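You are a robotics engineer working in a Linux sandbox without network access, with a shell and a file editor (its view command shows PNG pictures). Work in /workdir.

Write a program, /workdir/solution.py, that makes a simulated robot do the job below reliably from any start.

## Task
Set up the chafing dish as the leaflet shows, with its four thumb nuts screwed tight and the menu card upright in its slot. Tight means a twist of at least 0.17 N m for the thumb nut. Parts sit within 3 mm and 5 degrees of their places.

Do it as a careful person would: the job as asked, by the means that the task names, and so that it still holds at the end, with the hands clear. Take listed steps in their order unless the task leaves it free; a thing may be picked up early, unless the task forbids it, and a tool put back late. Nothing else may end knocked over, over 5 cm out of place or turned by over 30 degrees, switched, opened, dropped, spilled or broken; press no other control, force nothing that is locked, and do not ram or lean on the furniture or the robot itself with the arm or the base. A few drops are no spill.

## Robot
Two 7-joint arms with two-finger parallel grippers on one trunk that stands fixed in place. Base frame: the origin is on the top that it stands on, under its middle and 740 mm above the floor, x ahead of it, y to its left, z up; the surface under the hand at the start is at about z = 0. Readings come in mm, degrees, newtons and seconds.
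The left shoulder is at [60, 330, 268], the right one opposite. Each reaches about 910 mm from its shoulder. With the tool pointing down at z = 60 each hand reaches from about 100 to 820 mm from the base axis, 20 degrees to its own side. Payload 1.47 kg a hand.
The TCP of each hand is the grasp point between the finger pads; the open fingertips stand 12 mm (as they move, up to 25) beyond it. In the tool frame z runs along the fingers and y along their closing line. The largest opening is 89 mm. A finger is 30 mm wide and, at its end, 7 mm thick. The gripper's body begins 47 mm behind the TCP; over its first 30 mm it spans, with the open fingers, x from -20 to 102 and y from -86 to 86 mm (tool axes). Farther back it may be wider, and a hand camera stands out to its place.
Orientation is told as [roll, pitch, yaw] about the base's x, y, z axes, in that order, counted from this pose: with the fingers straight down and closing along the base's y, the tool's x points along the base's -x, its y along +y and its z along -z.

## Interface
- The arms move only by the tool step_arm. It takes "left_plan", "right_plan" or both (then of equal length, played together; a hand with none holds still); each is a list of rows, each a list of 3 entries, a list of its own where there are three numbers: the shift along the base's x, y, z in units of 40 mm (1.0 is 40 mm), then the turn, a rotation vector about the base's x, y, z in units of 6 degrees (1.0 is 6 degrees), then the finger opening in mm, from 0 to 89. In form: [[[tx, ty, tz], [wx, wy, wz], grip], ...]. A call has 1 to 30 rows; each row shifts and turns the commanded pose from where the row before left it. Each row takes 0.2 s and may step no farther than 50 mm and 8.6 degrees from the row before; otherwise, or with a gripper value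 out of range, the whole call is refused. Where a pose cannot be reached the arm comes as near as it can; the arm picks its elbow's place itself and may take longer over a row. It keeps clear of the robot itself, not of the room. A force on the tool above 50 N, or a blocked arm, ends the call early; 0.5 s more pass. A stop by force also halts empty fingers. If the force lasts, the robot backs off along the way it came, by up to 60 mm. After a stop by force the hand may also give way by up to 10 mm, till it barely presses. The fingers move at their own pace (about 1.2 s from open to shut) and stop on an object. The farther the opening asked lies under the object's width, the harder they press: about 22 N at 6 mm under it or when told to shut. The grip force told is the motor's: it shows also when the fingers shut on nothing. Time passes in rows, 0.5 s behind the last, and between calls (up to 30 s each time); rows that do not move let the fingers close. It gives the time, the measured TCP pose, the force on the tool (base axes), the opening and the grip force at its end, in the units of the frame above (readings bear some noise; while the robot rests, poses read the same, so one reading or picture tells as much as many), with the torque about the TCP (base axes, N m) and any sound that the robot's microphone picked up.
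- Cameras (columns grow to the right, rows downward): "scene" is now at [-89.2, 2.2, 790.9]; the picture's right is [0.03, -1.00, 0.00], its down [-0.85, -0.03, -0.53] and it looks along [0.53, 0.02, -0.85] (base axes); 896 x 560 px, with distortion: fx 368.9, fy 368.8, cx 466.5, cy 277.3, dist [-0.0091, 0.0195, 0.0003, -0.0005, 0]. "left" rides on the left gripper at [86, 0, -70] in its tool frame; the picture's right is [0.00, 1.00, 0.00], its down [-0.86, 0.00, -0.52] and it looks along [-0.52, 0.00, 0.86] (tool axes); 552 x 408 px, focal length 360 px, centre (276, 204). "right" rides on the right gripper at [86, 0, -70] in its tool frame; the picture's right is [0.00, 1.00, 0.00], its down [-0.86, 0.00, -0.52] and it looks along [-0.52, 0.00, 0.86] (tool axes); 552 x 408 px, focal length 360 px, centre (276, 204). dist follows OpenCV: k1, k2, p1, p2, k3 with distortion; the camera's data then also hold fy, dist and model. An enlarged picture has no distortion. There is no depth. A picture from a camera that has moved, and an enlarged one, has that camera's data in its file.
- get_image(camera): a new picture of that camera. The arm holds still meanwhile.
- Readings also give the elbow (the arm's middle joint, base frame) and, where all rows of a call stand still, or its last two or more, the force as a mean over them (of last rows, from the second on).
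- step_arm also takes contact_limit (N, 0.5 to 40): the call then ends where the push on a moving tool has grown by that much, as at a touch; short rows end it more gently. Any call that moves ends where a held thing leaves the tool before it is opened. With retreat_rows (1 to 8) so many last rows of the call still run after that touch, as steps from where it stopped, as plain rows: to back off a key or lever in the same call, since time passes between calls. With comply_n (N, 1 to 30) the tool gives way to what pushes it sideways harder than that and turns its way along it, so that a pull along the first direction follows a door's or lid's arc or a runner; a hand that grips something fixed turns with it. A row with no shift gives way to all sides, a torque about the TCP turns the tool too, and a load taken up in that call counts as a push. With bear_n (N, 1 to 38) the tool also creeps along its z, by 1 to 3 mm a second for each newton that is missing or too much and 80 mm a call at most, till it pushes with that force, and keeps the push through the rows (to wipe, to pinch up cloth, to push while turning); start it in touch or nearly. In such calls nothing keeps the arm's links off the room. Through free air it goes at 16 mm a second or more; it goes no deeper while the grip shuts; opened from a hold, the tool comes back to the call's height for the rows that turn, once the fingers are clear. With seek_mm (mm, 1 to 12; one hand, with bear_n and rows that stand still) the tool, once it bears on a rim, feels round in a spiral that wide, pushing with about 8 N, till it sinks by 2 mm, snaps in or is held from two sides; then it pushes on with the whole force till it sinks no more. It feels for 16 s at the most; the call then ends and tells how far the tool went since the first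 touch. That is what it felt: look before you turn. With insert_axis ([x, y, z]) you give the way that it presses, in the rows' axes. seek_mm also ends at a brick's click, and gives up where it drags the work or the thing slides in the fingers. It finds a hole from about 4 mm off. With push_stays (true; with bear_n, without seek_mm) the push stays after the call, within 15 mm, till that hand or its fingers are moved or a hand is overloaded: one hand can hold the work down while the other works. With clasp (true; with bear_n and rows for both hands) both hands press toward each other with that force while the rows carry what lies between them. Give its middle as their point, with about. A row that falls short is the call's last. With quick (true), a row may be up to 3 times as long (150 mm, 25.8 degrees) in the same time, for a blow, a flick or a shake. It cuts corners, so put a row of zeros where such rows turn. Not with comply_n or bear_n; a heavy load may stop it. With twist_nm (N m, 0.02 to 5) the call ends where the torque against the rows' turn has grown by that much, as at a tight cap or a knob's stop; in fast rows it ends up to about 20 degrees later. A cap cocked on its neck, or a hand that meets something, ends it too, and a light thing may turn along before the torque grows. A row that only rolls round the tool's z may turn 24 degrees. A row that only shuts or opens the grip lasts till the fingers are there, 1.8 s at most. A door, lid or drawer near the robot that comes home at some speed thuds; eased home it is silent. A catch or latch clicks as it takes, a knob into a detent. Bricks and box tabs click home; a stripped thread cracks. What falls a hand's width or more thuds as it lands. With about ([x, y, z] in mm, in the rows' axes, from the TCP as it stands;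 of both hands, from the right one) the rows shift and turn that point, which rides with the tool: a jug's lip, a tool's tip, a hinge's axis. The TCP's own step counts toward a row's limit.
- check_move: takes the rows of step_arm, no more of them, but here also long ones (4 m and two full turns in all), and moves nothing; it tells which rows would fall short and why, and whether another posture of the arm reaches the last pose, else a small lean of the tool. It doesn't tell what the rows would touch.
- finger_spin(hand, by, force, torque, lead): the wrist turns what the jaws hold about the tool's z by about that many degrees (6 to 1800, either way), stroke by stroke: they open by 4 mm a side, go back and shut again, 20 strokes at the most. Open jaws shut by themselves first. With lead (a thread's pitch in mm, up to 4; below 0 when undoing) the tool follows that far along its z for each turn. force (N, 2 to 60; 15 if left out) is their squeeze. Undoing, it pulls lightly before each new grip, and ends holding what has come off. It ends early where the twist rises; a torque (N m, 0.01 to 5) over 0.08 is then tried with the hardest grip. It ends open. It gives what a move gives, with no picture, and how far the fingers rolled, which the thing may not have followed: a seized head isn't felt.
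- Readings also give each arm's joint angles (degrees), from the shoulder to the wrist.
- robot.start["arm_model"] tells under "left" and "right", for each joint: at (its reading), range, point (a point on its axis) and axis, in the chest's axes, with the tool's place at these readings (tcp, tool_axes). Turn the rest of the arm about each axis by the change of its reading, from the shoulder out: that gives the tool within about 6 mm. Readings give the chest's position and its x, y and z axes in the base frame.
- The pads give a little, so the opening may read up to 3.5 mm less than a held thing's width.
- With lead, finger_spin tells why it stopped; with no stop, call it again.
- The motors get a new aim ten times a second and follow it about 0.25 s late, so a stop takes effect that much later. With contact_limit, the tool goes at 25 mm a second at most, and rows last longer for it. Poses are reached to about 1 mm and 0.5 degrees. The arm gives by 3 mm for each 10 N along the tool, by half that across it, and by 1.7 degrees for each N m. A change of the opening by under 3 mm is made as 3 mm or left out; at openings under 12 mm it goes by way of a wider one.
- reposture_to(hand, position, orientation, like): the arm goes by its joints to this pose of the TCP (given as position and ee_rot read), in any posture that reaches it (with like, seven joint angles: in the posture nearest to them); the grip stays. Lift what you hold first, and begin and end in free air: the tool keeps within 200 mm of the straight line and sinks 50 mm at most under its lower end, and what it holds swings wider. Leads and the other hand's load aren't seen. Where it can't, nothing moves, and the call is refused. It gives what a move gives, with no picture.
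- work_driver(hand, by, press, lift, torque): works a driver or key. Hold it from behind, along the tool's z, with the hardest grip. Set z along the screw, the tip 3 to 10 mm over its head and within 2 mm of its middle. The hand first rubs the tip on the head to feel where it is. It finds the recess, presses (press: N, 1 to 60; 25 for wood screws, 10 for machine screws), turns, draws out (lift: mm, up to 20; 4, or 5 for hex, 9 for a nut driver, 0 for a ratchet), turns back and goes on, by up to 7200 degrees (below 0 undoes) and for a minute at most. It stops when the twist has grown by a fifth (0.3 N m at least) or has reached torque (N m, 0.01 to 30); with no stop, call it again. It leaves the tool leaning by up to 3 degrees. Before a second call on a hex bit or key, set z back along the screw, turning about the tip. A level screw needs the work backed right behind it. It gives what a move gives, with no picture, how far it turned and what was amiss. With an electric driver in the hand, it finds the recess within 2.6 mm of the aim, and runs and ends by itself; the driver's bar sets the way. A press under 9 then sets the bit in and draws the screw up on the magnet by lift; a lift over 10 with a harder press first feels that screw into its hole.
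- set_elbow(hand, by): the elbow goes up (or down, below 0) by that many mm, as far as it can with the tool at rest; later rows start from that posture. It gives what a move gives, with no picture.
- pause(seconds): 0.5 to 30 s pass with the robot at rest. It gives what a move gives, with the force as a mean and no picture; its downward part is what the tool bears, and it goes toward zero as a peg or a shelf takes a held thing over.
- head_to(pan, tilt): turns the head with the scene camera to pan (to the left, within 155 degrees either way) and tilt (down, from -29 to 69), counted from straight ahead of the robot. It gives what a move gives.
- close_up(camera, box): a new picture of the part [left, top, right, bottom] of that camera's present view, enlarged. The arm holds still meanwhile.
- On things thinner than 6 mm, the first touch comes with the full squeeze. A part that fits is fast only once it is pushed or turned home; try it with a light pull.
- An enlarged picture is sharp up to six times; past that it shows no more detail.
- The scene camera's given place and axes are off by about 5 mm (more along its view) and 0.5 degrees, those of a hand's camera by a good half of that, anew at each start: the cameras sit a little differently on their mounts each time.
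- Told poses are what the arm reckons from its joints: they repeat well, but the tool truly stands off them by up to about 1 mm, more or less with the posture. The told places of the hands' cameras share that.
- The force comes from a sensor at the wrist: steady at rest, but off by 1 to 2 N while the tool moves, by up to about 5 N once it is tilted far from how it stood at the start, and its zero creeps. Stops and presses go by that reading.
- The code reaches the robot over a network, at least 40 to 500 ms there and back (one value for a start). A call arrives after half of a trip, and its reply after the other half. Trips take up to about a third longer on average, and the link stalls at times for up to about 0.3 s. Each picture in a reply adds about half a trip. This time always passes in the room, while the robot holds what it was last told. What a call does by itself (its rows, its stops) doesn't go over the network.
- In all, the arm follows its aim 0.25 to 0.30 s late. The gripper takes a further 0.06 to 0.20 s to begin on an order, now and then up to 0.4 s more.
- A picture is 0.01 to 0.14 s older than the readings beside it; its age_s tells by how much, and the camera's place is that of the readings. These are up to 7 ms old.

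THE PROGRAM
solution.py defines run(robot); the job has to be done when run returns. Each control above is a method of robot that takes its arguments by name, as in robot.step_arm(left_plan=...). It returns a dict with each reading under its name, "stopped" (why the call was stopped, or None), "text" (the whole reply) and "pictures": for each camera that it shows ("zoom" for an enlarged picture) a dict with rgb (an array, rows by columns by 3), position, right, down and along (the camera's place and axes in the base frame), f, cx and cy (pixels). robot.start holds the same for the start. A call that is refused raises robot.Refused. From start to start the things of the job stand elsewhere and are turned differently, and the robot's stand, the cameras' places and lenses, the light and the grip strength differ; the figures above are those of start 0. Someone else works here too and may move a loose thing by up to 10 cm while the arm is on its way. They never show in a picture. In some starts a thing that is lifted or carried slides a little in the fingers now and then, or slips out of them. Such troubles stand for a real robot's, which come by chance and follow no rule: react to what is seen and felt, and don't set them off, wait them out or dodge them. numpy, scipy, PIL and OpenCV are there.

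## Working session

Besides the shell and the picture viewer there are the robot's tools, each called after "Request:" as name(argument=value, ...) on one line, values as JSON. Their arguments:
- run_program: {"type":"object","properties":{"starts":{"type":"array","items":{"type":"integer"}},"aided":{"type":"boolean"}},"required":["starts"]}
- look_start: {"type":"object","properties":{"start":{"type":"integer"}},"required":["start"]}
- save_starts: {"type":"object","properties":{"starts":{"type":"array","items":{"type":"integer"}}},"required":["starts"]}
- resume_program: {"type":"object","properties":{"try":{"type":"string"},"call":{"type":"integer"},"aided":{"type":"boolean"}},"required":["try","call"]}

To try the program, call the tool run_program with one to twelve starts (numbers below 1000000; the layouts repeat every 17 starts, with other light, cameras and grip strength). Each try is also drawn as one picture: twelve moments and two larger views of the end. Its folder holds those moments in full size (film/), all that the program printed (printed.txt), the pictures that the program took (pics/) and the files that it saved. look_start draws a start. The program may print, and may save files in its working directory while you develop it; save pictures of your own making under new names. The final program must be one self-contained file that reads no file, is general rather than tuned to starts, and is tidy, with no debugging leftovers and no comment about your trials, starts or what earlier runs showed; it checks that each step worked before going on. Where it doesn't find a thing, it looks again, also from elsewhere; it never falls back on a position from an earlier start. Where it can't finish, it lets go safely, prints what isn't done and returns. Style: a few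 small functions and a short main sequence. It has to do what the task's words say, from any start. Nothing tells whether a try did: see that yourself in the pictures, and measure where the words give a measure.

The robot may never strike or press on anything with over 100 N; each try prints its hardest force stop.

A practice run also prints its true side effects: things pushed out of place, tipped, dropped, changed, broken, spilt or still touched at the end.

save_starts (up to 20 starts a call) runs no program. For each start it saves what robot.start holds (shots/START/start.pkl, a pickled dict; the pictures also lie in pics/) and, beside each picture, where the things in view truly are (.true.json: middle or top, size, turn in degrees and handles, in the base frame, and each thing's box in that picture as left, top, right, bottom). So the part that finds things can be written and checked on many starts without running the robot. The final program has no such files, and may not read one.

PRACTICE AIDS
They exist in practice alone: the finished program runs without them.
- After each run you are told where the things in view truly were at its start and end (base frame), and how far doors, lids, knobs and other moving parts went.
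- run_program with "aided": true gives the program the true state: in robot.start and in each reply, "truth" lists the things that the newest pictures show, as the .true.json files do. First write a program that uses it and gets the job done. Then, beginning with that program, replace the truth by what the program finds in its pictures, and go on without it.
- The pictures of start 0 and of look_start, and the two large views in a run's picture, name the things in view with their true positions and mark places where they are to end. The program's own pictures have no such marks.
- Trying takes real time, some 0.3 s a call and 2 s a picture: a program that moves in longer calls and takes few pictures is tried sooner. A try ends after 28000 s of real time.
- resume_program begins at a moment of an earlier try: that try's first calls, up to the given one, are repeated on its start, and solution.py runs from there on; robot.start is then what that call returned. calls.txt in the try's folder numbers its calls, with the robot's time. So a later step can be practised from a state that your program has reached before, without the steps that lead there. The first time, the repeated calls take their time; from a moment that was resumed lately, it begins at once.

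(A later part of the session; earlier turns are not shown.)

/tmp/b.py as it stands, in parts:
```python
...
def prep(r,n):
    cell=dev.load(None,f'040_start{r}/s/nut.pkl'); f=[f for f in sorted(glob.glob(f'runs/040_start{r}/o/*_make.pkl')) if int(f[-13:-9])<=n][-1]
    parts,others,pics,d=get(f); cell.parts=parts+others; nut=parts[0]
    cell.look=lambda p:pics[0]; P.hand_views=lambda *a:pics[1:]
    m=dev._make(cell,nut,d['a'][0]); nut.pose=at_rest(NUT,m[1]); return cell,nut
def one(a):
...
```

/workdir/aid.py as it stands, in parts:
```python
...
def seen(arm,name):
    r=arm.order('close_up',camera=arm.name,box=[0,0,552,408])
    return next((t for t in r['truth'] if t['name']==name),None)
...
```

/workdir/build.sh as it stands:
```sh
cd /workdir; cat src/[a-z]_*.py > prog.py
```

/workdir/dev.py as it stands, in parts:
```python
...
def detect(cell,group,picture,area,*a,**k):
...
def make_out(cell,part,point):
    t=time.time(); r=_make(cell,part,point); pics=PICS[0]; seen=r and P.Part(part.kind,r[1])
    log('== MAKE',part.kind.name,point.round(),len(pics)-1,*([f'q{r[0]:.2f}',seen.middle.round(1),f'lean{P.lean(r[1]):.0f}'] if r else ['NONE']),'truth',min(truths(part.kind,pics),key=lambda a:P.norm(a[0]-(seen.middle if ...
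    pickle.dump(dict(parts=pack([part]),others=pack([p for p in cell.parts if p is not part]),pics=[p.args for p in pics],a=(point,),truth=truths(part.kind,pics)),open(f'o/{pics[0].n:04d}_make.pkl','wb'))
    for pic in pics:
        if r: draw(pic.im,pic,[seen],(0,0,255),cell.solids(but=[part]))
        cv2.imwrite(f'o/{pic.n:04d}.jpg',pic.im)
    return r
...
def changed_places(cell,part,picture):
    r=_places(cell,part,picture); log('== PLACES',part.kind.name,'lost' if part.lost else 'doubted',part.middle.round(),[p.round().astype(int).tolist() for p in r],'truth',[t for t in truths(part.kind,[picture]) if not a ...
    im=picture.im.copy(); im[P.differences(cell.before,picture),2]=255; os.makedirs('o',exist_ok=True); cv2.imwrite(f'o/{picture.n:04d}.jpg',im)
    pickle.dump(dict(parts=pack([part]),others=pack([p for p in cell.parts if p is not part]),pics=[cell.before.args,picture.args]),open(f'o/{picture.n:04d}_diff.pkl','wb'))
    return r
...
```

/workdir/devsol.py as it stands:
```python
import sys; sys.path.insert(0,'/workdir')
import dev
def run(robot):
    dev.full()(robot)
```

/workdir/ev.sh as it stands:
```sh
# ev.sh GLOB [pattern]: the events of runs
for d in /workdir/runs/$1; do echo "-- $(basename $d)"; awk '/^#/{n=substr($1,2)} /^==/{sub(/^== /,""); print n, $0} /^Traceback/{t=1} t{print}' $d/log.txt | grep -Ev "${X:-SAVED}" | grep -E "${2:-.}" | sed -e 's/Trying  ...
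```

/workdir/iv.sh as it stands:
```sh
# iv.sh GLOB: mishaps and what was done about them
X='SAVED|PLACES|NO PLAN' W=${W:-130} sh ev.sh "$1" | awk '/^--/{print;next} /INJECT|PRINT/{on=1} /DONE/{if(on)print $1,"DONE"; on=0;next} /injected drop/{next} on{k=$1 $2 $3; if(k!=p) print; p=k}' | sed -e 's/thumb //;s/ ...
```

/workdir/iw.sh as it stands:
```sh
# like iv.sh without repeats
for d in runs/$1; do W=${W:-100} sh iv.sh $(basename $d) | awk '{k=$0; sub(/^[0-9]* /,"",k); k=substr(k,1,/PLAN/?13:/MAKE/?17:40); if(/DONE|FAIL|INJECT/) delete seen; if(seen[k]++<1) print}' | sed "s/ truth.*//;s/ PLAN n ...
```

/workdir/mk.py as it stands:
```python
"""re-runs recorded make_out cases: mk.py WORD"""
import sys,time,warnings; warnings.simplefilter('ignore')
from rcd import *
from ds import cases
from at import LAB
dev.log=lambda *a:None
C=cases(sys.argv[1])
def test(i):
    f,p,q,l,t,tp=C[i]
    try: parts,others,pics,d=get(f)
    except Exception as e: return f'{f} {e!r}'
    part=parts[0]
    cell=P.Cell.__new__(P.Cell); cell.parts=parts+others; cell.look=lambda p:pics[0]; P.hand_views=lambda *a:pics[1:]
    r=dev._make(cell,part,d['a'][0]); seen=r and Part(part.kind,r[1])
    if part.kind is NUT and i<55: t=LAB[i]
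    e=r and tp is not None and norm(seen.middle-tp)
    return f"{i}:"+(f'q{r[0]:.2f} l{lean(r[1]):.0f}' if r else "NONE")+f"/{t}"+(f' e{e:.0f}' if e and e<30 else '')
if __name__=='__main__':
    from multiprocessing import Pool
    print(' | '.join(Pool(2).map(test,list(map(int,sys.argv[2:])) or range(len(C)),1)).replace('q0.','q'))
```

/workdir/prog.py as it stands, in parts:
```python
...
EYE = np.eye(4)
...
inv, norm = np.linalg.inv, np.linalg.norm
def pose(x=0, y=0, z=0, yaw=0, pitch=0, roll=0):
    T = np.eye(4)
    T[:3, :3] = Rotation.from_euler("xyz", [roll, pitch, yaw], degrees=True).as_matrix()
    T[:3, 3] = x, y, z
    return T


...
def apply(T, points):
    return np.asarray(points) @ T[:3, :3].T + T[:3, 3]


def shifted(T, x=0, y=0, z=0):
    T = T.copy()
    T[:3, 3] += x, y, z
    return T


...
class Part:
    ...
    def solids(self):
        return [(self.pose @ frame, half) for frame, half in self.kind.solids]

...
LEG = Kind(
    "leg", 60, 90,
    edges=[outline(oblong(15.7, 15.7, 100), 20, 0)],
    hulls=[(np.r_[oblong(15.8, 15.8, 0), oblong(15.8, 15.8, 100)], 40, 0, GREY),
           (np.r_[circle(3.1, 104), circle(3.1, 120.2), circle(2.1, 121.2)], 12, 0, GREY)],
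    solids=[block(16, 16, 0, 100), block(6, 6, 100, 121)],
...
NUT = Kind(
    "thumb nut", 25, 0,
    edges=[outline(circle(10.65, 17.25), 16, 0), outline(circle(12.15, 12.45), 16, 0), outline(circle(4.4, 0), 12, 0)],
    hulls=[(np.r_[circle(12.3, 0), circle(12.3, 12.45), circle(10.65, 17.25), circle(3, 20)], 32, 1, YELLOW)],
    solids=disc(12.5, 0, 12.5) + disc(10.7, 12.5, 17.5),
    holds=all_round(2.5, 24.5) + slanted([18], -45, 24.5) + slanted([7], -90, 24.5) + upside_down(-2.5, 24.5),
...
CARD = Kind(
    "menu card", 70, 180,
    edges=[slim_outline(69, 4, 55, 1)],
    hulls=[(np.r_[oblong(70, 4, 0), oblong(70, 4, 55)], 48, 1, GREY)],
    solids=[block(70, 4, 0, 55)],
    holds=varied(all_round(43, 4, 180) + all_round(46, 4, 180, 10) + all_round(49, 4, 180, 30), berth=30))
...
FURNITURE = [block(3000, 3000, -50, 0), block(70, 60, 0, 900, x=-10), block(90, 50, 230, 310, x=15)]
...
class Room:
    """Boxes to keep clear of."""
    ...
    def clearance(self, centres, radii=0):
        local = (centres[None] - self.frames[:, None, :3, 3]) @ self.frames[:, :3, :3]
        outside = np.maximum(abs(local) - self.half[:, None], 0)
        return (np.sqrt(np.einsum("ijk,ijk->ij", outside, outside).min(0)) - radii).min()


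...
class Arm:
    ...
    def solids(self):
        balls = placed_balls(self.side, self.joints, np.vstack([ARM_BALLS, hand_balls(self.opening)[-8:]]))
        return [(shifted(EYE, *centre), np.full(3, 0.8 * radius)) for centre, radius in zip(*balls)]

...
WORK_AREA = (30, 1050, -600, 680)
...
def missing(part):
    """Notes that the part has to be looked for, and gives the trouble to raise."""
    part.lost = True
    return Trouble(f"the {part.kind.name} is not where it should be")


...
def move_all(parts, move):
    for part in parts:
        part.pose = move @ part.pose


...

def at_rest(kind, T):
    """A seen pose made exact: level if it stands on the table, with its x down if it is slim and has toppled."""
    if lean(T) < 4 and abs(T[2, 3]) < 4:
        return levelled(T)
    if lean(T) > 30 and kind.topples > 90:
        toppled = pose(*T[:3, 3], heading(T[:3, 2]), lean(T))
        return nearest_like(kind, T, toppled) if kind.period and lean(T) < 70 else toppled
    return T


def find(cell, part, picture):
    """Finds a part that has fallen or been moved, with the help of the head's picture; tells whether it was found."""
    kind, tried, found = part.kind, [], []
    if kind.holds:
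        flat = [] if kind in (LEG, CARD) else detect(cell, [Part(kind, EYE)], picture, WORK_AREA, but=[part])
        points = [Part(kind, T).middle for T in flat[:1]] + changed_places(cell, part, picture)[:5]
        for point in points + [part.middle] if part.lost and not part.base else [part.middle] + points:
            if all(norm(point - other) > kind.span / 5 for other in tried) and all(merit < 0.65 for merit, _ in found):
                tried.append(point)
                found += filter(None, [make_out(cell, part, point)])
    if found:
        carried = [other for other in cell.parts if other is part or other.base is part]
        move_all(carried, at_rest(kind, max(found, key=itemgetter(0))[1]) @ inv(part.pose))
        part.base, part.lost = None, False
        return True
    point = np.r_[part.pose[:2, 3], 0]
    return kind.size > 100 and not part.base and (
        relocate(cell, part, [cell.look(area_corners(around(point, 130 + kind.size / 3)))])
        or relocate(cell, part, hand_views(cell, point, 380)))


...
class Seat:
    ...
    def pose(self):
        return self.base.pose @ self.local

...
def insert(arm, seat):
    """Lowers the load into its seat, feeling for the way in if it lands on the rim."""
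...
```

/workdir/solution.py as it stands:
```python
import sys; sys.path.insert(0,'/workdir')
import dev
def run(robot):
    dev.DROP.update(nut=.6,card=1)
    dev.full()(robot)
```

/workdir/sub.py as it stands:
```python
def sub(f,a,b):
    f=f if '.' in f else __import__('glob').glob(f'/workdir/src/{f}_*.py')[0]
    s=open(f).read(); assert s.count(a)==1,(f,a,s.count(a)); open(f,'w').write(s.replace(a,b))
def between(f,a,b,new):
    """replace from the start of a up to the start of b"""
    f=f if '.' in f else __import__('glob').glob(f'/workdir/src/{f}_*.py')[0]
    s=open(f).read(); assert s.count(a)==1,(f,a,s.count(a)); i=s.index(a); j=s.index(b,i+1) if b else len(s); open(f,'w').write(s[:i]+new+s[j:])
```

```bash
cd /workdir; for d in runs/043*; do W=120 sh iv.sh $(basename $d) | awk '/^--/{print} /INJECT menu/{on=1} on' | sed "s/menu card/c/;s/ PLAN c \(left\|right\) \([0-9]*\) .*/ plan/;s/PRINT the //;s/|[^)]*)$/)/;s/MAKE c \[[^]]*\] ./M/;s/ truth.*//;s/is not where it should be/missing/" | head -14 | tr '\n' ';'; echo; awk '/INJECT menu/{on=1} on&&/ g0/{getline; if(match($0,/gap [0-9.]* /)) printf "%s", substr($0,RSTART,RLENGTH)} END{print ""}' $d/log.txt; done
```

```text
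-- 043_start199;1171 INJECT c (598.7 -16.1 78.3);1185 M q0.49 [622.5 -13.5 21.4] lean43;1195 M q0.47 [624.4 19.3 31.3] lean46;1206 M NONE;1217 M NONE;1217 PRINT no c can be brought to its place;1228 M q0.47 [622.3 -13.6 21 ] lean43;1239 M NONE;1249 M q0.50 [624.6 19.6 27.7] lean41;1256 M q0.64 [616.8 -18.1 5.2] lean62;1256 PRINT no c can be brought to its place;1267 M q0.47 [622.4 -13.6 21.6] lean43;1277 M q0.51 [626.5 18.7 26.3] lean45;
gap 0.0 
-- 043_start200;800 INJECT c (667.6 112.1 73);816 M NONE;826 M q0.61 [732.7 123.2 8.5] lean38;836 M q0.55 [580.7 158.2 139.5] lean17;847 M q0.45 [718 195.8 50.3] lean22;857 M NONE;857 PRINT no c can be brought to its place;870 M NONE;881 M NONE;892 M q0.49 [727.2 196.3 39.1] lean38;902 M q0.54 [714.4 124.9 32 ] lean40;913 M q0.54 [588.2 162.4 132.2] lean19;924 M NONE;
gap 0.0 
-- 043_start203;1190 INJECT c (624.5 40.8 73.1);1204 M q0.43 [660.8 11.7 27.2] lean37;1215 M NONE;1225 M q0.53 [663.6 18.6 14.4] lean15;1235 M NONE;1235 PRINT no c can be brought to its place;1246 M NONE;1257 M NONE;1267 M q0.52 [664.7 19.4 13.5] lean13;1267 PRINT no c can be brought to its place;1278 M NONE;1289 M NONE;1299 M q0.45 [647.4 27.1 31 ] lean39;
gap 0.0 
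-- 043_start204;696 INJECT c (598.8 -36 81.7);710 M NONE;721 M q0.44 [585.5 -43.1 37.1] lean17;735 c missing;748 M NONE;761 M q0.48 [555.5 -19.2 111.2] lean42;761 PRINT no c can be brought to its place;772 M NONE;783 M NONE;783 c can't be found;794 M NONE;805 M q0.43 [515.5 -21.5 101.4] lean34;805 PRINT no c can be brought to its place;
gap 0.0 
-- 043_start209;811 INJECT c (713.2 164.3 52.1);825 M q0.79 [728.4 194.4 33.1] lean1;825 plan;865 DONE;
gap 0.0 gap 4.0 gap 4.0 gap 4.0 gap 4.0 gap 4.0 gap 4.0 gap 4.0 gap 4.0 gap 4.0 
-- 043_start211;1274 INJECT c (618 62.9 57.8);1288 M NONE;1299 M NONE;1309 M q0.69 [604.9 91.6 3.5] lean43;1309 PRINT no c can be brought to its place;1320 M NONE;1331 M NONE;1341 M q0.58 [604.7 91.6 3.5] lean43;1341 PRINT no c can be brought to its place;1352 M NONE;1363 M NONE;1373 M q0.67 [604.9 91.2 4.2] lean43;1373 PRINT no c can be brought to its place;
gap 0.0 
```

```bash
cd /workdir && export OMP_NUM_THREADS=1; cat > /tmp/e.py <<'E'
from sub import *
sub('f','''def at_rest(kind, T):
    """A seen pose made exact: level if it stands on the table, with its x down if it is slim and has toppled."""
''','''def at_rest(cell, part, T):
    """A seen pose made exact: level if it stands on the table, with its x down if it is slim and has toppled."""
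    kind = part.kind
    if kind is NUT:
        room = Room(FURNITURE[:1] + cell.solids(but=[part]))
        foot = apply(T, [[0, 0, 10]]) - [0, 0, 10 + 2.3 * norm(T[:2, 2])]
        T = shifted(T, z=next((z for z in np.arange(4, -7, -0.5) if not room.clearance(foot + [0, 0, z])), 0))
''')
sub('f','at_rest(kind, max(','at_rest(cell, part, max(')
E
PYTHONPATH=. python /tmp/e.py; sh build.sh; sed -i 's/at_rest(NUT,m\[1\])/at_rest(cell,nut,m[1])/' /tmp/b.py; for k in can dish lid water frame; do echo $k; python mk.py $k | tr '|' '\n' | grep -v NONE | sed 's/^ *[0-9]*://' | sort | tr '\n' '|' | cut -c1-500; echo; done; grep -h "MAKE thumb" runs/04[03]*/log.txt | grep -o "q[-0-9.]*" | sort | head -22 | tr '\n' ' '
```

```text
can
q66 l20/20 e1 |q67 l1/0 e4 |q70 l90/90 e1 |q70 l91/90 e1 |q71 l1/0 e1 |q71 l1/0 e1 |q74 l0/0 e1 |q74 l1/0 e1 |q76 l2/0 e1 |q80 l1/0 e1 |q80 l1/0 e2 |q80 l1/0 e2 |q80 l2/0 e2|q84 l2/0 e1 |q85 l177/177 e2 |q86 l2/0 e1 |

dish
q70 l2/0 e2 |q87 l2/0 e2 |q87 l4/0 e3 |q87 l4/7 e4 |q88 l1/0 e2 |q90 l1/0 e1 |q91 l0/0 e1 |q91 l9/9 e1|

lid
q90 l1/0 e1 |q91 l9/9 e1|

water
q1.00 l0/0 e1 |q1.00 l0/0 e2|q1.03 l0/0 e1 |q80 l0/0 e1 |q87 l12/11 e1 |q89 l11/11 e1 |q91 l0/0 e1 |q94 l0/0 e1 |

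frame
q1.05 l0/0 e1 |q1.05 l0/0 e3 |q1.07 l0/0 e2 |q1.08 l0/0 e2 |q67 l6/4 e5 |q90 l15/15 e1|q90 l15/15 e1 |q92 l18/19 e0 |q93 l25/26 e2 |q95 l16/17 e1 |q96 l18/19 e2 |q97 l16/16 e2 |q98 l0/0 e2 |q98 l0/0 e2 |q98 l16/16 e2 |

q-0.08 q0.43 q0.55 q0.56 q0.57 q0.57 q0.58 q0.68 q0.68 q0.70 q0.70 q0.71 q0.73 q0.76 q0.77 q0.77 q0.78 q0.78 q0.78 q0.78 q0.79 q0.79 
```

```bash
cd /workdir && export OMP_NUM_THREADS=1; cat > /tmp/e.py <<'E'
from sub import *
between('f','def find(cell','    point = np.r_[part.pose[:2, 3], 0]','''def track_down(cell, part, picture):
    """The pose of a part that lies anyhow, looked for where the head's picture suggests; None if it isn't found."""
    kind, tried = part.kind, []
    flat = [] if kind in (LEG, CARD) else detect(cell, [Part(kind, EYE)], picture, WORK_AREA, but=[part])
    points = [Part(kind, T).middle for T in flat[:1]] + changed_places(cell, part, picture)[:5]
    points.insert(len(points) if part.lost and not part.base else 0, part.middle)
    while points and len(tried) < 8:
        point = points.pop(0)
        if all(norm(point - other) > kind.span / 5 for other in tried):
            tried.append(point)
            if seen := make_out(cell, part, point):
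                if seen[0] > 0.62:
                    return at_rest(cell, part, seen[1])
                points.append(Part(kind, seen[1]).middle)
    return None


def find(cell, part, picture):
    """Finds a part that has fallen or been moved, with the help of the head's picture; tells whether it was found."""
    kind = part.kind
    if kind.holds and (T := track_down(cell, part, picture)) is not None:
        move_all([other for other in cell.parts if other is part or other.base is part], T @ inv(part.pose))
        part.base, part.lost = None, False
        return True
''')
E
PYTHONPATH=. python /tmp/e.py; sh build.sh; python mk.py card | cut -c1-700; grep -h "MAKE menu\|MAKE leg" runs/02[5-9]*/log.txt runs/03[0-6]*/log.txt | grep -v NONE | grep "lean[0-9] \|lean1[0-9] " | cut -c1-130; cp devsol.py solution.py
```

```text
0:q1.02 l0/0 e2 | 1:q1.05 l0/0 e2 | 2:q1.01 l0/0 e2 | 3:NONE/None | 4:q52 l23/None | 5:q86 l1/0 e2 | 6:q53 l16/None | 7:q57 l44/None | 8:q70 l21/None | 9:q63 l40/None | 10:q71 l40/None | 11:q1.04 l0/0 e1 | 12:q49 l43/None e22 | 13:q47 l46/None | 14:q47 l43/None e22 | 15:q50 l41/None | 16:q64 l62/None e18 | 17:q47 l43/None e23 | 18:q51 l45/None | 19:q48 l48/None e23 | 20:q46 l43/None e23 | 21:q44 l20/None | 22:q46 l41/None e23 | 23:q46 l43/None e23 | 24:q54 l16/None e20 | 25:q65 l61/None e18 | 26:q47 l43/None e22 | 27:q53 l45/None | 28:q47 l42/None e25 | 29:q61 l38/None | 30:q55 l17/None | 31:q45 l22/None | 32:q49 l38/None | 33:q54 l40/None e24 | 34:q54 l19/None | 35:q61 l42/None e27 | 36:q48
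== MAKE menu card [617. 376.  10.] 3 q1.04 [603.2 365.5  29.4] lean0 truth ((603.0, 366.0, 28.0), 174.0, 0) 15s
== MAKE leg [710. 131.  66.] 3 q0.90 [721.7 112.4  65.9] lean0 truth ((722.0, 113.0, 66.0), 95.0, 0) 17s
== MAKE leg [722.  78.  65.] 3 q0.86 [725.6  62.9  65.7] lean0 truth ((726.0, 63.0, 66.0), 95.0, 0) 21s
== MAKE leg [721. -19.  66.] 3 q0.90 [733.9 -38.9  65.7] lean2 truth ((734.0, -37.0, 66.0), 95.0, 0) 17s
== MAKE leg [727.  28.  65.] 3 q0.88 [730.   12.3  65.4] lean1 truth ((730.0, 13.0, 66.0), 95.0, 0) 18s
== MAKE menu card [714. 208.  32.] 3 q0.92 [713.3 207.7  32.7] lean1 truth ((714.0, 207.0, 33.0), 95.0, 0) 16s
== MAKE menu card [714. 201.  33.] 3 q0.95 [713.3 207.7  32.8] lean1 truth ((714.0, 207.0, 33.0), 95.0, 0) 15s
== MAKE menu card [621. 364.  10.] 3 q1.02 [609.7 357.4  29.6] lean0 truth ((609.0, 357.0, 28.0), 180.0, 0) 15s
== MAKE menu card [608. 358.  27.] 3 q1.05 [610.7 357.4  30. ] lean0 truth ((610.0, 357.0, 28.0), 180.0, 0) 16s
== MAKE menu card [649. 375.  10.] 3 q1.01 [610.8 358.1  29.7] lean0 truth ((610.0, 358.0, 28.0), 180.0, 0) 15s
== MAKE menu card [617.  56.  10.] 3 q0.51 [566.7  77.5  40.9] lean17 truth ((571.0, -5.0, 8.0), 136.0, 103) 19s
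== MAKE menu card [574.  68.  33.] 3 q0.86 [573.6  69.1  34.4] lean1 truth ((573.0, 68.0, 33.0), 144.0, 0) 15s
== MAKE menu card [568.  92.  10.] 3 q0.52 [535.3  71.4  40.3] lean16 truth ((573.0, 100.0, 5.0), 143.0, 96) 19s
== MAKE menu card [641.  97.  10.] 3 q1.04 [609.6  84.9  46.7] lean0 truth ((610.0, 85.0, 46.0), 128.0, 0) 15s
== MAKE leg [662.  39.  99.] 3 q0.84 [661.1  39.4  65.3] lean1 truth ((661.0, 38.0, 66.0), 136.0, 0) 16s
```

Request:
run_program(starts=[212,213,214,215,216,217,218,220,221,222,223,224], aided=true)

```text
start 212: the program ran to its end; ended at 1882 s after 754 calls; force stops 0; side effects: none; picture: runs/044_start212/film.png
truly, at the start (base frame, mm): burner tray middle [566.0, -86.0, 17.0], turned 140.0 degrees; square leg middle [767.0, -67.0, 66.0], turned 135.0 degrees; square leg middle [732.0, -32.0, 66.0], turned 135.0 degrees; square leg middle [697.0, 4.0, 66.0], turned 135.0 degrees; square leg middle [661.0, 39.0, 66.0], turned 135.0 degrees; fuel can middle [402.0, 227.0, 21.0], turned 135.0 degrees; fuel can middle [334.0, 356.0, 21.0], turned 111.0 degrees; pan frame middle [866.0, -264.0, 6.0], turned 138.0 degrees; water pan middle [727.0, -404.0, 35.0], turned 134.0 degrees; food dish middle [284.0, -8.0, 32.0], turned -141.0 degrees; dish lid middle [364.0, 99.0, 16.0], turned -132.0 degrees; food dish middle [122.0, 113.0, 32.0], turned -158.0 degrees; dish lid middle [218.0, 254.0, 16.0], turned -151.0 degrees; menu card middle [594.0, 106.0, 33.0], turned 135.0 degrees; thumb nut middle [553.0, 190.0, 10.0], turned 131.0 degrees; thumb nut middle [505.0, 217.0, 10.0], turned 126.0 degrees
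truly, at the end (base frame, mm): burner tray middle [540.0, -116.0, 17.0], turned 140.0 degrees; square leg middle [389.0, -83.0, 73.0], turned 49.0 degrees; square leg middle [677.0, -165.0, 73.0], turned 139.0 degrees; square leg middle [465.0, 9.0, 73.0], turned 140.0 degrees; square leg middle [601.0, -258.0, 73.0], turned 138.0 degrees; fuel can middle [575.0, -159.0, 33.0], turned 140.0 degrees; pan frame middle [533.0, -124.0, 118.0], turned 141.0 degrees; water pan middle [533.0, -124.0, 116.0], turned 141.0 degrees; food dish middle [575.0, -157.0, 117.0], turned 141.0 degrees; dish lid middle [575.0, -158.0, 157.0], turned 140.0 degrees; food dish middle [493.0, -89.0, 117.0], turned 141.0 degrees; dish lid middle [494.0, -90.0, 157.0], turned 141.0 degrees; menu card middle [598.0, -46.0, 40.0], turned 140.0 degrees; thumb nut middle [465.0, 9.0, 134.0], turned 140.0 degrees; thumb nut middle [389.0, -83.0, 134.0], turned 104.0 degrees; thumb nut middle [601.0, -258.0, 134.0], turned 111.0 degrees

start 213: the program ran to its end; ended at 1874 s after 850 calls; force stops 0; side effects: none; picture: runs/044_start213/film.png
truly, at the start (base frame, mm): burner tray middle [528.0, -102.0, 17.0], turned 128.0 degrees; square leg middle [759.0, -58.0, 66.0], turned 131.0 degrees; square leg middle [726.0, -20.0, 66.0], turned 131.0 degrees; square leg middle [694.0, 17.0, 66.0], turned 131.0 degrees; square leg middle [661.0, 55.0, 66.0], turned 131.0 degrees; fuel can middle [438.0, 278.0, 21.0], turned 126.0 degrees; fuel can middle [298.0, 343.0, 21.0], turned 174.0 degrees; pan frame middle [890.0, -272.0, 6.0], turned 138.0 degrees; water pan middle [714.0, -397.0, 35.0], turned 138.0 degrees; food dish middle [275.0, 17.0, 32.0], turned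 -133.0 degrees; dish lid middle [388.0, 115.0, 16.0], turned -135.0 degrees; food dish middle [95.0, 70.0, 32.0], turned -138.0 degrees; dish lid middle [225.0, 212.0, 16.0], turned -143.0 degrees; menu card middle [599.0, 127.0, 33.0], turned 131.0 degrees; thumb nut middle [527.0, 188.0, 10.0], turned 146.0 degrees; thumb nut middle [487.0, 232.0, 10.0], turned 157.0 degrees
truly, at the end (base frame, mm): burner tray middle [528.0, -102.0, 17.0], turned 128.0 degrees; square leg middle [388.0, -37.0, 73.0], turned -144.0 degrees; square leg middle [556.0, -254.0, 73.0], turned 127.0 degrees; square leg middle [482.0, 36.0, 73.0], turned 126.0 degrees; square leg middle [651.0, -180.0, 73.0], turned 126.0 degrees; fuel can middle [554.0, -152.0, 33.0], turned 134.0 degrees; fuel can middle [485.0, -65.0, 33.0], turned -178.0 degrees; pan frame middle [519.0, -110.0, 118.0], turned 128.0 degrees; water pan middle [518.0, -109.0, 116.0], turned 128.0 degrees; food dish middle [551.0, -149.0, 117.0], turned -52.0 degrees; dish lid middle [487.0, -66.0, 157.0], turned -52.0 degrees; food dish middle [486.0, -65.0, 117.0], turned -52.0 degrees; dish lid middle [551.0, -150.0, 157.0], turned 128.0 degrees; menu card middle [600.0, -47.0, 40.0], turned 128.0 degrees; thumb nut middle [482.0, 36.0, 134.0], turned -125.0 degrees; thumb nut middle [388.0, -37.0, 134.0], turned 136.0 degrees

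start 214: the program ran to its end; ended at 1774 s after 721 calls; force stops 0; side effects: none; picture: runs/044_start214/film.png
truly, at the start (base frame, mm): burner tray middle [573.0, -90.0, 17.0], turned 135.0 degrees; square leg middle [788.0, -50.0, 66.0], turned 142.0 degrees; square leg middle [749.0, -19.0, 66.0], turned 142.0 degrees; square leg middle [710.0, 12.0, 66.0], turned 142.0 degrees; square leg middle [671.0, 43.0, 66.0], turned 142.0 degrees; fuel can middle [432.0, 260.0, 21.0], turned 133.0 degrees; fuel can middle [358.0, 349.0, 21.0], turned 140.0 degrees; pan frame middle [903.0, -290.0, 6.0], turned 136.0 degrees; water pan middle [723.0, -409.0, 35.0], turned 135.0 degrees; food dish middle [298.0, -7.0, 32.0], turned -129.0 degrees; dish lid middle [406.0, 105.0, 16.0], turned -143.0 degrees; food dish middle [151.0, 120.0, 32.0], turned -151.0 degrees; dish lid middle [285.0, 237.0, 16.0], turned -141.0 degrees; menu card middle [596.0, 102.0, 33.0], turned 142.0 degrees; thumb nut middle [529.0, 200.0, 10.0], turned 146.0 degrees; thumb nut middle [487.0, 226.0, 10.0], turned 138.0 degrees
truly, at the end (base frame, mm): burner tray middle [524.0, -117.0, 17.0], turned 135.0 degrees; square leg middle [377.0, -70.0, 73.0], turned 43.0 degrees; square leg middle [571.0, -264.0, 73.0], turned 133.0 degrees; square leg middle [655.0, -179.0, 73.0], turned 133.0 degrees; square leg middle [461.0, 15.0, 73.0], turned 133.0 degrees; fuel can middle [555.0, -164.0, 33.0], turned 148.0 degrees; fuel can middle [478.0, -85.0, 33.0], turned 141.0 degrees; pan frame middle [517.0, -124.0, 118.0], turned 135.0 degrees; water pan middle [516.0, -125.0, 116.0], turned 135.0 degrees; food dish middle [554.0, -162.0, 117.0], turned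 135.0 degrees; dish lid middle [555.0, -162.0, 157.0], turned 135.0 degrees; food dish middle [479.0, -86.0, 117.0], turned -44.0 degrees; dish lid middle [479.0, -86.0, 157.0], turned 136.0 degrees; menu card middle [588.0, -53.0, 40.0], turned 135.0 degrees; thumb nut middle [461.0, 15.0, 134.0], turned 138.0 degrees; thumb nut middle [377.0, -70.0, 134.0], turned 131.0 degrees

start 215: the program ran to its end; ended at 1650 s after 693 calls; force stops 0; side effects: none; picture: runs/044_start215/film.png
truly, at the start (base frame, mm): burner tray middle [539.0, -98.0, 17.0], turned 134.0 degrees; square leg middle [747.0, -74.0, 66.0], turned 133.0 degrees; square leg middle [713.0, -37.0, 66.0], turned 133.0 degrees; square leg middle [679.0, 0.0, 66.0], turned 133.0 degrees; square leg middle [645.0, 37.0, 66.0], turned 133.0 degrees; fuel can middle [398.0, 247.0, 21.0], turned 144.0 degrees; fuel can middle [365.0, 353.0, 21.0], turned 134.0 degrees; pan frame middle [887.0, -310.0, 6.0], turned 131.0 degrees; water pan middle [716.0, -428.0, 35.0], turned 134.0 degrees; food dish middle [269.0, -7.0, 32.0], turned -131.0 degrees; dish lid middle [374.0, 101.0, 16.0], turned -146.0 degrees; food dish middle [131.0, 132.0, 32.0], turned -151.0 degrees; dish lid middle [248.0, 208.0, 16.0], turned -135.0 degrees; menu card middle [581.0, 107.0, 33.0], turned 133.0 degrees; thumb nut middle [529.0, 198.0, 10.0], turned 143.0 degrees; thumb nut middle [480.0, 239.0, 10.0], turned 127.0 degrees
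truly, at the end (base frame, mm): burner tray middle [539.0, -98.0, 17.0], turned 134.0 degrees; square leg middle [393.0, -47.0, 73.0], turned 131.0 degrees; square leg middle [582.0, -246.0, 73.0], turned 132.0 degrees; square leg middle [480.0, 35.0, 73.0], turned 132.0 degrees; square leg middle [669.0, -163.0, 73.0], turned 132.0 degrees; fuel can middle [569.0, -145.0, 33.0], turned 142.0 degrees; fuel can middle [494.0, -66.0, 33.0], turned 132.0 degrees; pan frame middle [531.0, -107.0, 118.0], turned 134.0 degrees; water pan middle [532.0, -106.0, 116.0], turned 134.0 degrees; food dish middle [568.0, -143.0, 117.0], turned 134.0 degrees; dish lid middle [569.0, -143.0, 157.0], turned 134.0 degrees; food dish middle [496.0, -67.0, 117.0], turned -47.0 degrees; dish lid middle [496.0, -66.0, 157.0], turned 134.0 degrees; menu card middle [605.0, -34.0, 40.0], turned 134.0 degrees; thumb nut middle [480.0, 35.0, 134.0], turned 139.0 degrees; thumb nut middle [393.0, -47.0, 134.0], turned 118.0 degrees

start 216: the program ran to its end; ended at 91 s after 40 calls; force stops 0; side effects: none; picture: runs/044_start216/film.png
truly, at the start (base frame, mm): burner tray middle [530.0, -110.0, 17.0], turned 144.0 degrees; square leg middle [770.0, -49.0, 66.0], turned 136.0 degrees; square leg middle [735.0, -14.0, 66.0], turned 136.0 degrees; square leg middle [699.0, 21.0, 66.0], turned 136.0 degrees; square leg middle [663.0, 56.0, 66.0], turned 136.0 degrees; fuel can middle [432.0, 276.0, 21.0], turned 147.0 degrees; fuel can middle [347.0, 340.0, 21.0], turned 142.0 degrees; pan frame middle [894.0, -260.0, 6.0], turned 133.0 degrees; water pan middle [696.0, -395.0, 35.0], turned 130.0 degrees; food dish middle [272.0, 6.0, 32.0], turned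 -122.0 degrees; dish lid middle [396.0, 126.0, 16.0], turned -135.0 degrees; food dish middle [173.0, 154.0, 32.0], turned -130.0 degrees; dish lid middle [267.0, 251.0, 16.0], turned -133.0 degrees; menu card middle [595.0, 122.0, 33.0], turned 136.0 degrees; thumb nut middle [538.0, 188.0, 10.0], turned 155.0 degrees; thumb nut middle [484.0, 213.0, 10.0], turned 130.0 degrees
truly, at the end (base frame, mm): burner tray middle [530.0, -110.0, 17.0], turned 144.0 degrees; square leg middle [770.0, -49.0, 66.0], turned 136.0 degrees; square leg middle [735.0, -14.0, 66.0], turned 136.0 degrees; square leg middle [699.0, 21.0, 66.0], turned 136.0 degrees; square leg middle [663.0, 56.0, 66.0], turned 136.0 degrees; fuel can middle [432.0, 276.0, 21.0], turned 147.0 degrees; fuel can middle [347.0, 340.0, 21.0], turned 142.0 degrees; pan frame middle [894.0, -260.0, 6.0], turned 133.0 degrees; water pan middle [696.0, -395.0, 35.0], turned 130.0 degrees; food dish middle [272.0, 6.0, 32.0], turned -122.0 degrees; dish lid middle [396.0, 126.0, 16.0], turned -135.0 degrees; food dish middle [173.0, 154.0, 32.0], turned -130.0 degrees; dish lid middle [267.0, 251.0, 16.0], turned -133.0 degrees; menu card middle [595.0, 122.0, 33.0], turned 136.0 degrees; thumb nut middle [538.0, 188.0, 10.0], turned 155.0 degrees; thumb nut middle [484.0, 213.0, 10.0], turned 130.0 degrees
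EXC Trouble("the cameras can't be calibrated on the burner tray")

start 217: the program ran to its end; ended at 1547 s after 720 calls; force stops 0; side effects: none; picture: runs/044_start217/film.png
truly, at the start (base frame, mm): burner tray middle [551.0, 93.0, 17.0], turned 84.0 degrees; square leg middle [711.0, -41.0, 66.0], turned 89.0 degrees; square leg middle [713.0, 9.0, 66.0], turned 89.0 degrees; square leg middle [714.0, 59.0, 66.0], turned 89.0 degrees; square leg middle [715.0, 109.0, 66.0], turned 89.0 degrees; fuel can middle [733.0, 432.0, 21.0], turned 87.0 degrees; fuel can middle [728.0, 564.0, 21.0], turned 87.0 degrees; pan frame middle [675.0, -245.0, 6.0], turned 90.0 degrees; water pan middle [467.0, -260.0, 35.0], turned 93.0 degrees; food dish middle [458.0, 351.0, 32.0], turned -175.0 degrees; dish lid middle [597.0, 359.0, 16.0], turned -171.0 degrees; food dish middle [353.0, 524.0, 32.0], turned 157.0 degrees; dish lid middle [605.0, 551.0, 16.0], turned -166.0 degrees; menu card middle [718.0, 204.0, 33.0], turned 89.0 degrees; thumb nut middle [756.0, 310.0, 10.0], turned 96.0 degrees; thumb nut middle [769.0, 371.0, 10.0], turned 101.0 degrees
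truly, at the end (base frame, mm): burner tray middle [513.0, 97.0, 17.0], turned 84.0 degrees; square leg middle [428.0, -31.0, 73.0], turned 82.0 degrees; square leg middle [457.0, 241.0, 73.0], turned 82.0 degrees; square leg middle [576.0, 229.0, 73.0], turned 82.0 degrees; fuel can middle [507.0, 152.0, 33.0], turned 80.0 degrees; fuel can middle [496.0, 43.0, 33.0], turned 81.0 degrees; pan frame middle [503.0, 98.0, 118.0], turned 84.0 degrees; water pan middle [503.0, 98.0, 116.0], turned 84.0 degrees; food dish middle [497.0, 45.0, 117.0], turned -96.0 degrees; dish lid middle [498.0, 45.0, 157.0], turned -96.0 degrees; food dish middle [509.0, 151.0, 117.0], turned 83.0 degrees; dish lid middle [510.0, 150.0, 157.0], turned -96.0 degrees; menu card middle [603.0, 87.0, 40.0], turned 84.0 degrees; thumb nut middle [457.0, 241.0, 134.0], turned 84.0 degrees; thumb nut middle [428.0, -31.0, 134.0], turned 85.0 degrees; thumb nut middle [576.0, 229.0, 134.0], turned 75.0 degrees

start 218: the program ran to its end; ended at 1722 s after 736 calls; force stops 0; side effects: none; picture: runs/044_start218/film.png
truly, at the start (base frame, mm): burner tray middle [537.0, -117.0, 17.0], turned 131.0 degrees; square leg middle [742.0, -69.0, 66.0], turned 128.0 degrees; square leg middle [711.0, -30.0, 66.0], turned 128.0 degrees; square leg middle [680.0, 10.0, 66.0], turned 128.0 degrees; square leg middle [650.0, 49.0, 66.0], turned 128.0 degrees; fuel can middle [422.0, 282.0, 21.0], turned 137.0 degrees; fuel can middle [344.0, 365.0, 21.0], turned 129.0 degrees; pan frame middle [900.0, -285.0, 6.0], turned 135.0 degrees; water pan middle [709.0, -410.0, 35.0], turned 142.0 degrees; food dish middle [317.0, 17.0, 32.0], turned -137.0 degrees; dish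 lid middle [385.0, 97.0, 16.0], turned -135.0 degrees; food dish middle [177.0, 133.0, 32.0], turned -130.0 degrees; dish lid middle [282.0, 240.0, 16.0], turned -126.0 degrees; menu card middle [591.0, 124.0, 33.0], turned 128.0 degrees; thumb nut middle [523.0, 189.0, 10.0], turned 137.0 degrees; thumb nut middle [505.0, 233.0, 10.0], turned 131.0 degrees
truly, at the end (base frame, mm): burner tray middle [537.0, -117.0, 17.0], turned 131.0 degrees; square leg middle [394.0, -59.0, 73.0], turned 129.0 degrees; square leg middle [485.0, 19.0, 73.0], turned 129.0 degrees; square leg middle [573.0, -267.0, 73.0], turned 39.0 degrees; square leg middle [664.0, -189.0, 73.0], turned 129.0 degrees; fuel can middle [564.0, -166.0, 33.0], turned 132.0 degrees; fuel can middle [493.0, -82.0, 33.0], turned 122.0 degrees; pan frame middle [529.0, -124.0, 118.0], turned 130.0 degrees; water pan middle [529.0, -125.0, 116.0], turned 130.0 degrees; food dish middle [494.0, -85.0, 117.0], turned -49.0 degrees; dish lid middle [494.0, -84.0, 157.0], turned -49.0 degrees; food dish middle [564.0, -164.0, 117.0], turned -50.0 degrees; dish lid middle [564.0, -164.0, 157.0], turned -50.0 degrees; menu card middle [607.0, -58.0, 40.0], turned 131.0 degrees; thumb nut middle [485.0, 19.0, 134.0], turned 127.0 degrees; thumb nut middle [394.0, -59.0, 134.0], turned 118.0 degrees

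start 220: the program ran to its end; ended at 1768 s after 714 calls; force stops 0; side effects: none; picture: runs/044_start220/film.png
truly, at the start (base frame, mm): burner tray middle [549.0, -81.0, 17.0], turned 140.0 degrees; square leg middle [789.0, -56.0, 66.0], turned 137.0 degrees; square leg middle [753.0, -22.0, 66.0], turned 137.0 degrees; square leg middle [716.0, 13.0, 66.0], turned 137.0 degrees; square leg middle [679.0, 47.0, 66.0], turned 137.0 degrees; fuel can middle [434.0, 281.0, 21.0], turned 145.0 degrees; fuel can middle [319.0, 341.0, 21.0], turned 140.0 degrees; pan frame middle [903.0, -270.0, 6.0], turned 133.0 degrees; water pan middle [710.0, -404.0, 35.0], turned 133.0 degrees; food dish middle [298.0, 32.0, 32.0], turned -131.0 degrees; dish lid middle [388.0, 115.0, 16.0], turned -135.0 degrees; food dish middle [122.0, 143.0, 32.0], turned -116.0 degrees; dish lid middle [237.0, 267.0, 16.0], turned -145.0 degrees; menu card middle [610.0, 111.0, 33.0], turned 137.0 degrees; thumb nut middle [533.0, 192.0, 10.0], turned 161.0 degrees; thumb nut middle [488.0, 219.0, 10.0], turned 156.0 degrees
truly, at the end (base frame, mm): burner tray middle [549.0, -81.0, 17.0], turned 140.0 degrees; square leg middle [398.0, -47.0, 73.0], turned 48.0 degrees; square leg middle [476.0, 45.0, 73.0], turned -133.0 degrees; square leg middle [685.0, -133.0, 73.0], turned 138.0 degrees; square leg middle [607.0, -224.0, 73.0], turned 138.0 degrees; fuel can middle [584.0, -125.0, 33.0], turned 149.0 degrees; pan frame middle [541.0, -88.0, 118.0], turned 140.0 degrees; water pan middle [542.0, -89.0, 116.0], turned 140.0 degrees; food dish middle [583.0, -123.0, 117.0], turned 140.0 degrees; dish lid middle [582.0, -123.0, 157.0], turned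 140.0 degrees; food dish middle [502.0, -55.0, 117.0], turned 139.0 degrees; dish lid middle [502.0, -56.0, 157.0], turned 139.0 degrees; menu card middle [608.0, -13.0, 40.0], turned 140.0 degrees; thumb nut middle [476.0, 45.0, 134.0], turned 153.0 degrees; thumb nut middle [398.0, -47.0, 134.0], turned 151.0 degrees; thumb nut middle [685.0, -133.0, 134.0], turned 128.0 degrees

start 221: the program ran to its end; ended at 2145 s after 777 calls; force stops 0; side effects: none; picture: runs/044_start221/film.png
truly, at the start (base frame, mm): burner tray middle [525.0, -119.0, 17.0], turned 138.0 degrees; square leg middle [771.0, -76.0, 66.0], turned 144.0 degrees; square leg middle [731.0, -46.0, 66.0], turned 144.0 degrees; square leg middle [690.0, -17.0, 66.0], turned 144.0 degrees; square leg middle [650.0, 12.0, 66.0], turned 144.0 degrees; fuel can middle [405.0, 251.0, 21.0], turned 129.0 degrees; fuel can middle [367.0, 343.0, 21.0], turned 127.0 degrees; pan frame middle [891.0, -307.0, 6.0], turned 139.0 degrees; water pan middle [684.0, -392.0, 35.0], turned 133.0 degrees; food dish middle [288.0, 21.0, 32.0], turned -149.0 degrees; dish lid middle [384.0, 120.0, 16.0], turned -129.0 degrees; food dish middle [148.0, 149.0, 32.0], turned -139.0 degrees; dish lid middle [268.0, 235.0, 16.0], turned -139.0 degrees; menu card middle [573.0, 68.0, 33.0], turned 144.0 degrees; thumb nut middle [526.0, 179.0, 10.0], turned 131.0 degrees; thumb nut middle [485.0, 224.0, 10.0], turned 153.0 degrees
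truly, at the end (base frame, mm): burner tray middle [525.0, -119.0, 17.0], turned 138.0 degrees; square leg middle [376.0, -80.0, 73.0], turned 46.0 degrees; square leg middle [660.0, -174.0, 73.0], turned 136.0 degrees; square leg middle [456.0, 9.0, 73.0], turned 136.0 degrees; square leg middle [579.0, -263.0, 73.0], turned 136.0 degrees; fuel can middle [477.0, -91.0, 33.0], turned 133.0 degrees; fuel can middle [558.0, -164.0, 33.0], turned 130.0 degrees; pan frame middle [518.0, -126.0, 118.0], turned 138.0 degrees; water pan middle [519.0, -127.0, 116.0], turned 138.0 degrees; food dish middle [557.0, -163.0, 117.0], turned 139.0 degrees; dish lid middle [480.0, -92.0, 157.0], turned 138.0 degrees; food dish middle [479.0, -91.0, 117.0], turned -42.0 degrees; dish lid middle [558.0, -163.0, 157.0], turned 138.0 degrees; menu card middle [585.0, -51.0, 40.0], turned 138.0 degrees; thumb nut middle [456.0, 9.0, 134.0], turned 125.0 degrees; thumb nut middle [376.0, -80.0, 134.0], turned 134.0 degrees

start 222: the program ran to its end; ended at 1628 s after 767 calls; force stops 0; side effects: none; picture: runs/044_start222/film.png
truly, at the start (base frame, mm): burner tray middle [567.0, 108.0, 17.0], turned 88.0 degrees; square leg middle [734.0, -37.0, 66.0], turned 95.0 degrees; square leg middle [730.0, 13.0, 66.0], turned 95.0 degrees; square leg middle [726.0, 63.0, 66.0], turned 95.0 degrees; square leg middle [722.0, 113.0, 66.0], turned 95.0 degrees; fuel can middle [759.0, 442.0, 21.0], turned 99.0 degrees; fuel can middle [719.0, 533.0, 21.0], turned 85.0 degrees; pan frame middle [691.0, -251.0, 6.0], turned 90.0 degrees; water pan middle [481.0, -203.0, 35.0], turned 89.0 degrees; food dish middle [474.0, 360.0, 32.0], turned -167.0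 degrees; dish lid middle [606.0, 357.0, 16.0], turned -180.0 degrees; food dish middle [416.0, 528.0, 32.0], turned -175.0 degrees; dish lid middle [587.0, 541.0, 16.0], turned -169.0 degrees; menu card middle [714.0, 208.0, 33.0], turned 95.0 degrees; thumb nut middle [761.0, 310.0, 10.0], turned 80.0 degrees; thumb nut middle [686.0, 419.0, 10.0], turned 79.0 degrees
truly, at the end (base frame, mm): burner tray middle [528.0, 109.0, 17.0], turned 88.0 degrees; square leg middle [453.0, -26.0, 73.0], turned 86.0 degrees; square leg middle [461.0, 248.0, 73.0], turned 176.0 degrees; fuel can middle [516.0, 55.0, 33.0], turned 98.0 degrees; fuel can middle [519.0, 164.0, 33.0], turned 86.0 degrees; pan frame middle [518.0, 111.0, 118.0], turned 89.0 degrees; water pan middle [519.0, 110.0, 116.0], turned 89.0 degrees; food dish middle [516.0, 57.0, 117.0], turned -91.0 degrees; dish lid middle [520.0, 163.0, 157.0], turned 89.0 degrees; food dish middle [519.0, 162.0, 117.0], turned 89.0 degrees; dish lid middle [516.0, 57.0, 157.0], turned -92.0 degrees; menu card middle [619.0, 106.0, 40.0], turned 88.0 degrees; thumb nut middle [461.0, 248.0, 134.0], turned 86.0 degrees; thumb nut middle [581.0, 245.0, 134.0], turned 66.0 degrees; thumb nut middle [573.0, -29.0, 134.0], turned 86.0 degrees; thumb nut middle [453.0, -26.0, 134.0], turned 113.0 degrees

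start 223: the program ran to its end; ended at 1765 s after 791 calls; force stops 0; side effects: none; picture: runs/044_start223/film.png
truly, at the start (base frame, mm): burner tray middle [522.0, -91.0, 17.0], turned 134.0 degrees; square leg middle [757.0, -60.0, 66.0], turned 140.0 degrees; square leg middle [718.0, -28.0, 66.0], turned 141.0 degrees; square leg middle [707.0, 5.0, 62.0], turned 141.0 degrees; square leg middle [657.0, 22.0, 63.0], turned 141.0 degrees; fuel can middle [434.0, 264.0, 21.0], turned 153.0 degrees; fuel can middle [378.0, 324.0, 21.0], turned 136.0 degrees; pan frame middle [909.0, -268.0, 6.0], turned 134.0 degrees; water pan middle [695.0, -391.0, 35.0], turned 143.0 degrees; food dish middle [282.0, 28.0, 32.0], turned -136.0 degrees; dish lid middle [371.0, 109.0, 16.0], turned -140.0 degrees; food dish middle [146.0, 154.0, 32.0], turned -145.0 degrees; dish lid middle [263.0, 255.0, 16.0], turned -125.0 degrees; menu card middle [568.0, 99.0, 32.0], turned 141.0 degrees; thumb nut middle [527.0, 177.0, 10.0], turned 139.0 degrees; thumb nut middle [487.0, 220.0, 10.0], turned 125.0 degrees
truly, at the end (base frame, mm): burner tray middle [495.0, -118.0, 17.0], turned 135.0 degrees; square leg middle [348.0, -70.0, 73.0], turned -138.0 degrees; square leg middle [433.0, 14.0, 73.0], turned 132.0 degrees; square leg middle [626.0, -181.0, 73.0], turned 133.0 degrees; square leg middle [540.0, -265.0, 73.0], turned 132.0 degrees; fuel can middle [526.0, -165.0, 33.0], turned 153.0 degrees; fuel can middle [448.0, -86.0, 33.0], turned 136.0 degrees; pan frame middle [487.0, -126.0, 118.0], turned 134.0 degrees; water pan middle [487.0, -127.0, 116.0], turned 135.0 degrees; food dish middle [524.0, -163.0, 117.0], turned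 135.0 degrees; dish lid middle [525.0, -163.0, 157.0], turned 135.0 degrees; food dish middle [448.0, -88.0, 117.0], turned -45.0 degrees; dish lid middle [450.0, -89.0, 157.0], turned -45.0 degrees; menu card middle [559.0, -54.0, 40.0], turned 134.0 degrees; thumb nut middle [433.0, 14.0, 134.0], turned 131.0 degrees; thumb nut middle [348.0, -70.0, 134.0], turned 112.0 degrees

start 224: the program ran to its end; ended at 2015 s after 948 calls; force stops 0; side effects: none; picture: runs/044_start224/film.png
truly, at the start (base frame, mm): burner tray middle [524.0, -118.0, 17.0], turned 132.0 degrees; square leg middle [739.0, -83.0, 66.0], turned 141.0 degrees; square leg middle [701.0, -52.0, 66.0], turned 141.0 degrees; square leg middle [662.0, -20.0, 66.0], turned 141.0 degrees; square leg middle [623.0, 11.0, 66.0], turned 141.0 degrees; fuel can middle [443.0, 268.0, 21.0], turned 149.0 degrees; fuel can middle [330.0, 352.0, 21.0], turned 117.0 degrees; pan frame middle [858.0, -268.0, 6.0], turned 139.0 degrees; water pan middle [692.0, -432.0, 35.0], turned 134.0 degrees; food dish middle [269.0, -11.0, 32.0], turned -120.0 degrees; dish lid middle [375.0, 93.0, 16.0], turned -138.0 degrees; food dish middle [144.0, 151.0, 32.0], turned -154.0 degrees; dish lid middle [272.0, 240.0, 16.0], turned -137.0 degrees; menu card middle [549.0, 71.0, 33.0], turned 141.0 degrees; thumb nut middle [551.0, 193.0, 10.0], turned 144.0 degrees; thumb nut middle [511.0, 217.0, 10.0], turned 124.0 degrees
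truly, at the end (base frame, mm): burner tray middle [495.0, -144.0, 17.0], turned 132.0 degrees; square leg middle [351.0, -90.0, 73.0], turned 40.0 degrees; square leg middle [624.0, -213.0, 73.0], turned 130.0 degrees; square leg middle [535.0, -294.0, 73.0], turned 130.0 degrees; square leg middle [440.0, -10.0, 73.0], turned 130.0 degrees; fuel can middle [525.0, -192.0, 33.0], turned 146.0 degrees; fuel can middle [450.0, -112.0, 33.0], turned 114.0 degrees; pan frame middle [487.0, -152.0, 118.0], turned -48.0 degrees; water pan middle [488.0, -152.0, 116.0], turned 132.0 degrees; food dish middle [522.0, -191.0, 117.0], turned -48.0 degrees; dish lid middle [523.0, -191.0, 157.0], turned 132.0 degrees; food dish middle [453.0, -114.0, 117.0], turned 132.0 degrees; dish lid middle [453.0, -112.0, 157.0], turned 132.0 degrees; menu card middle [563.0, -84.0, 40.0], turned 132.0 degrees; thumb nut middle [440.0, -10.0, 134.0], turned 133.0 degrees; thumb nut middle [351.0, -90.0, 134.0], turned 117.0 degrees
```

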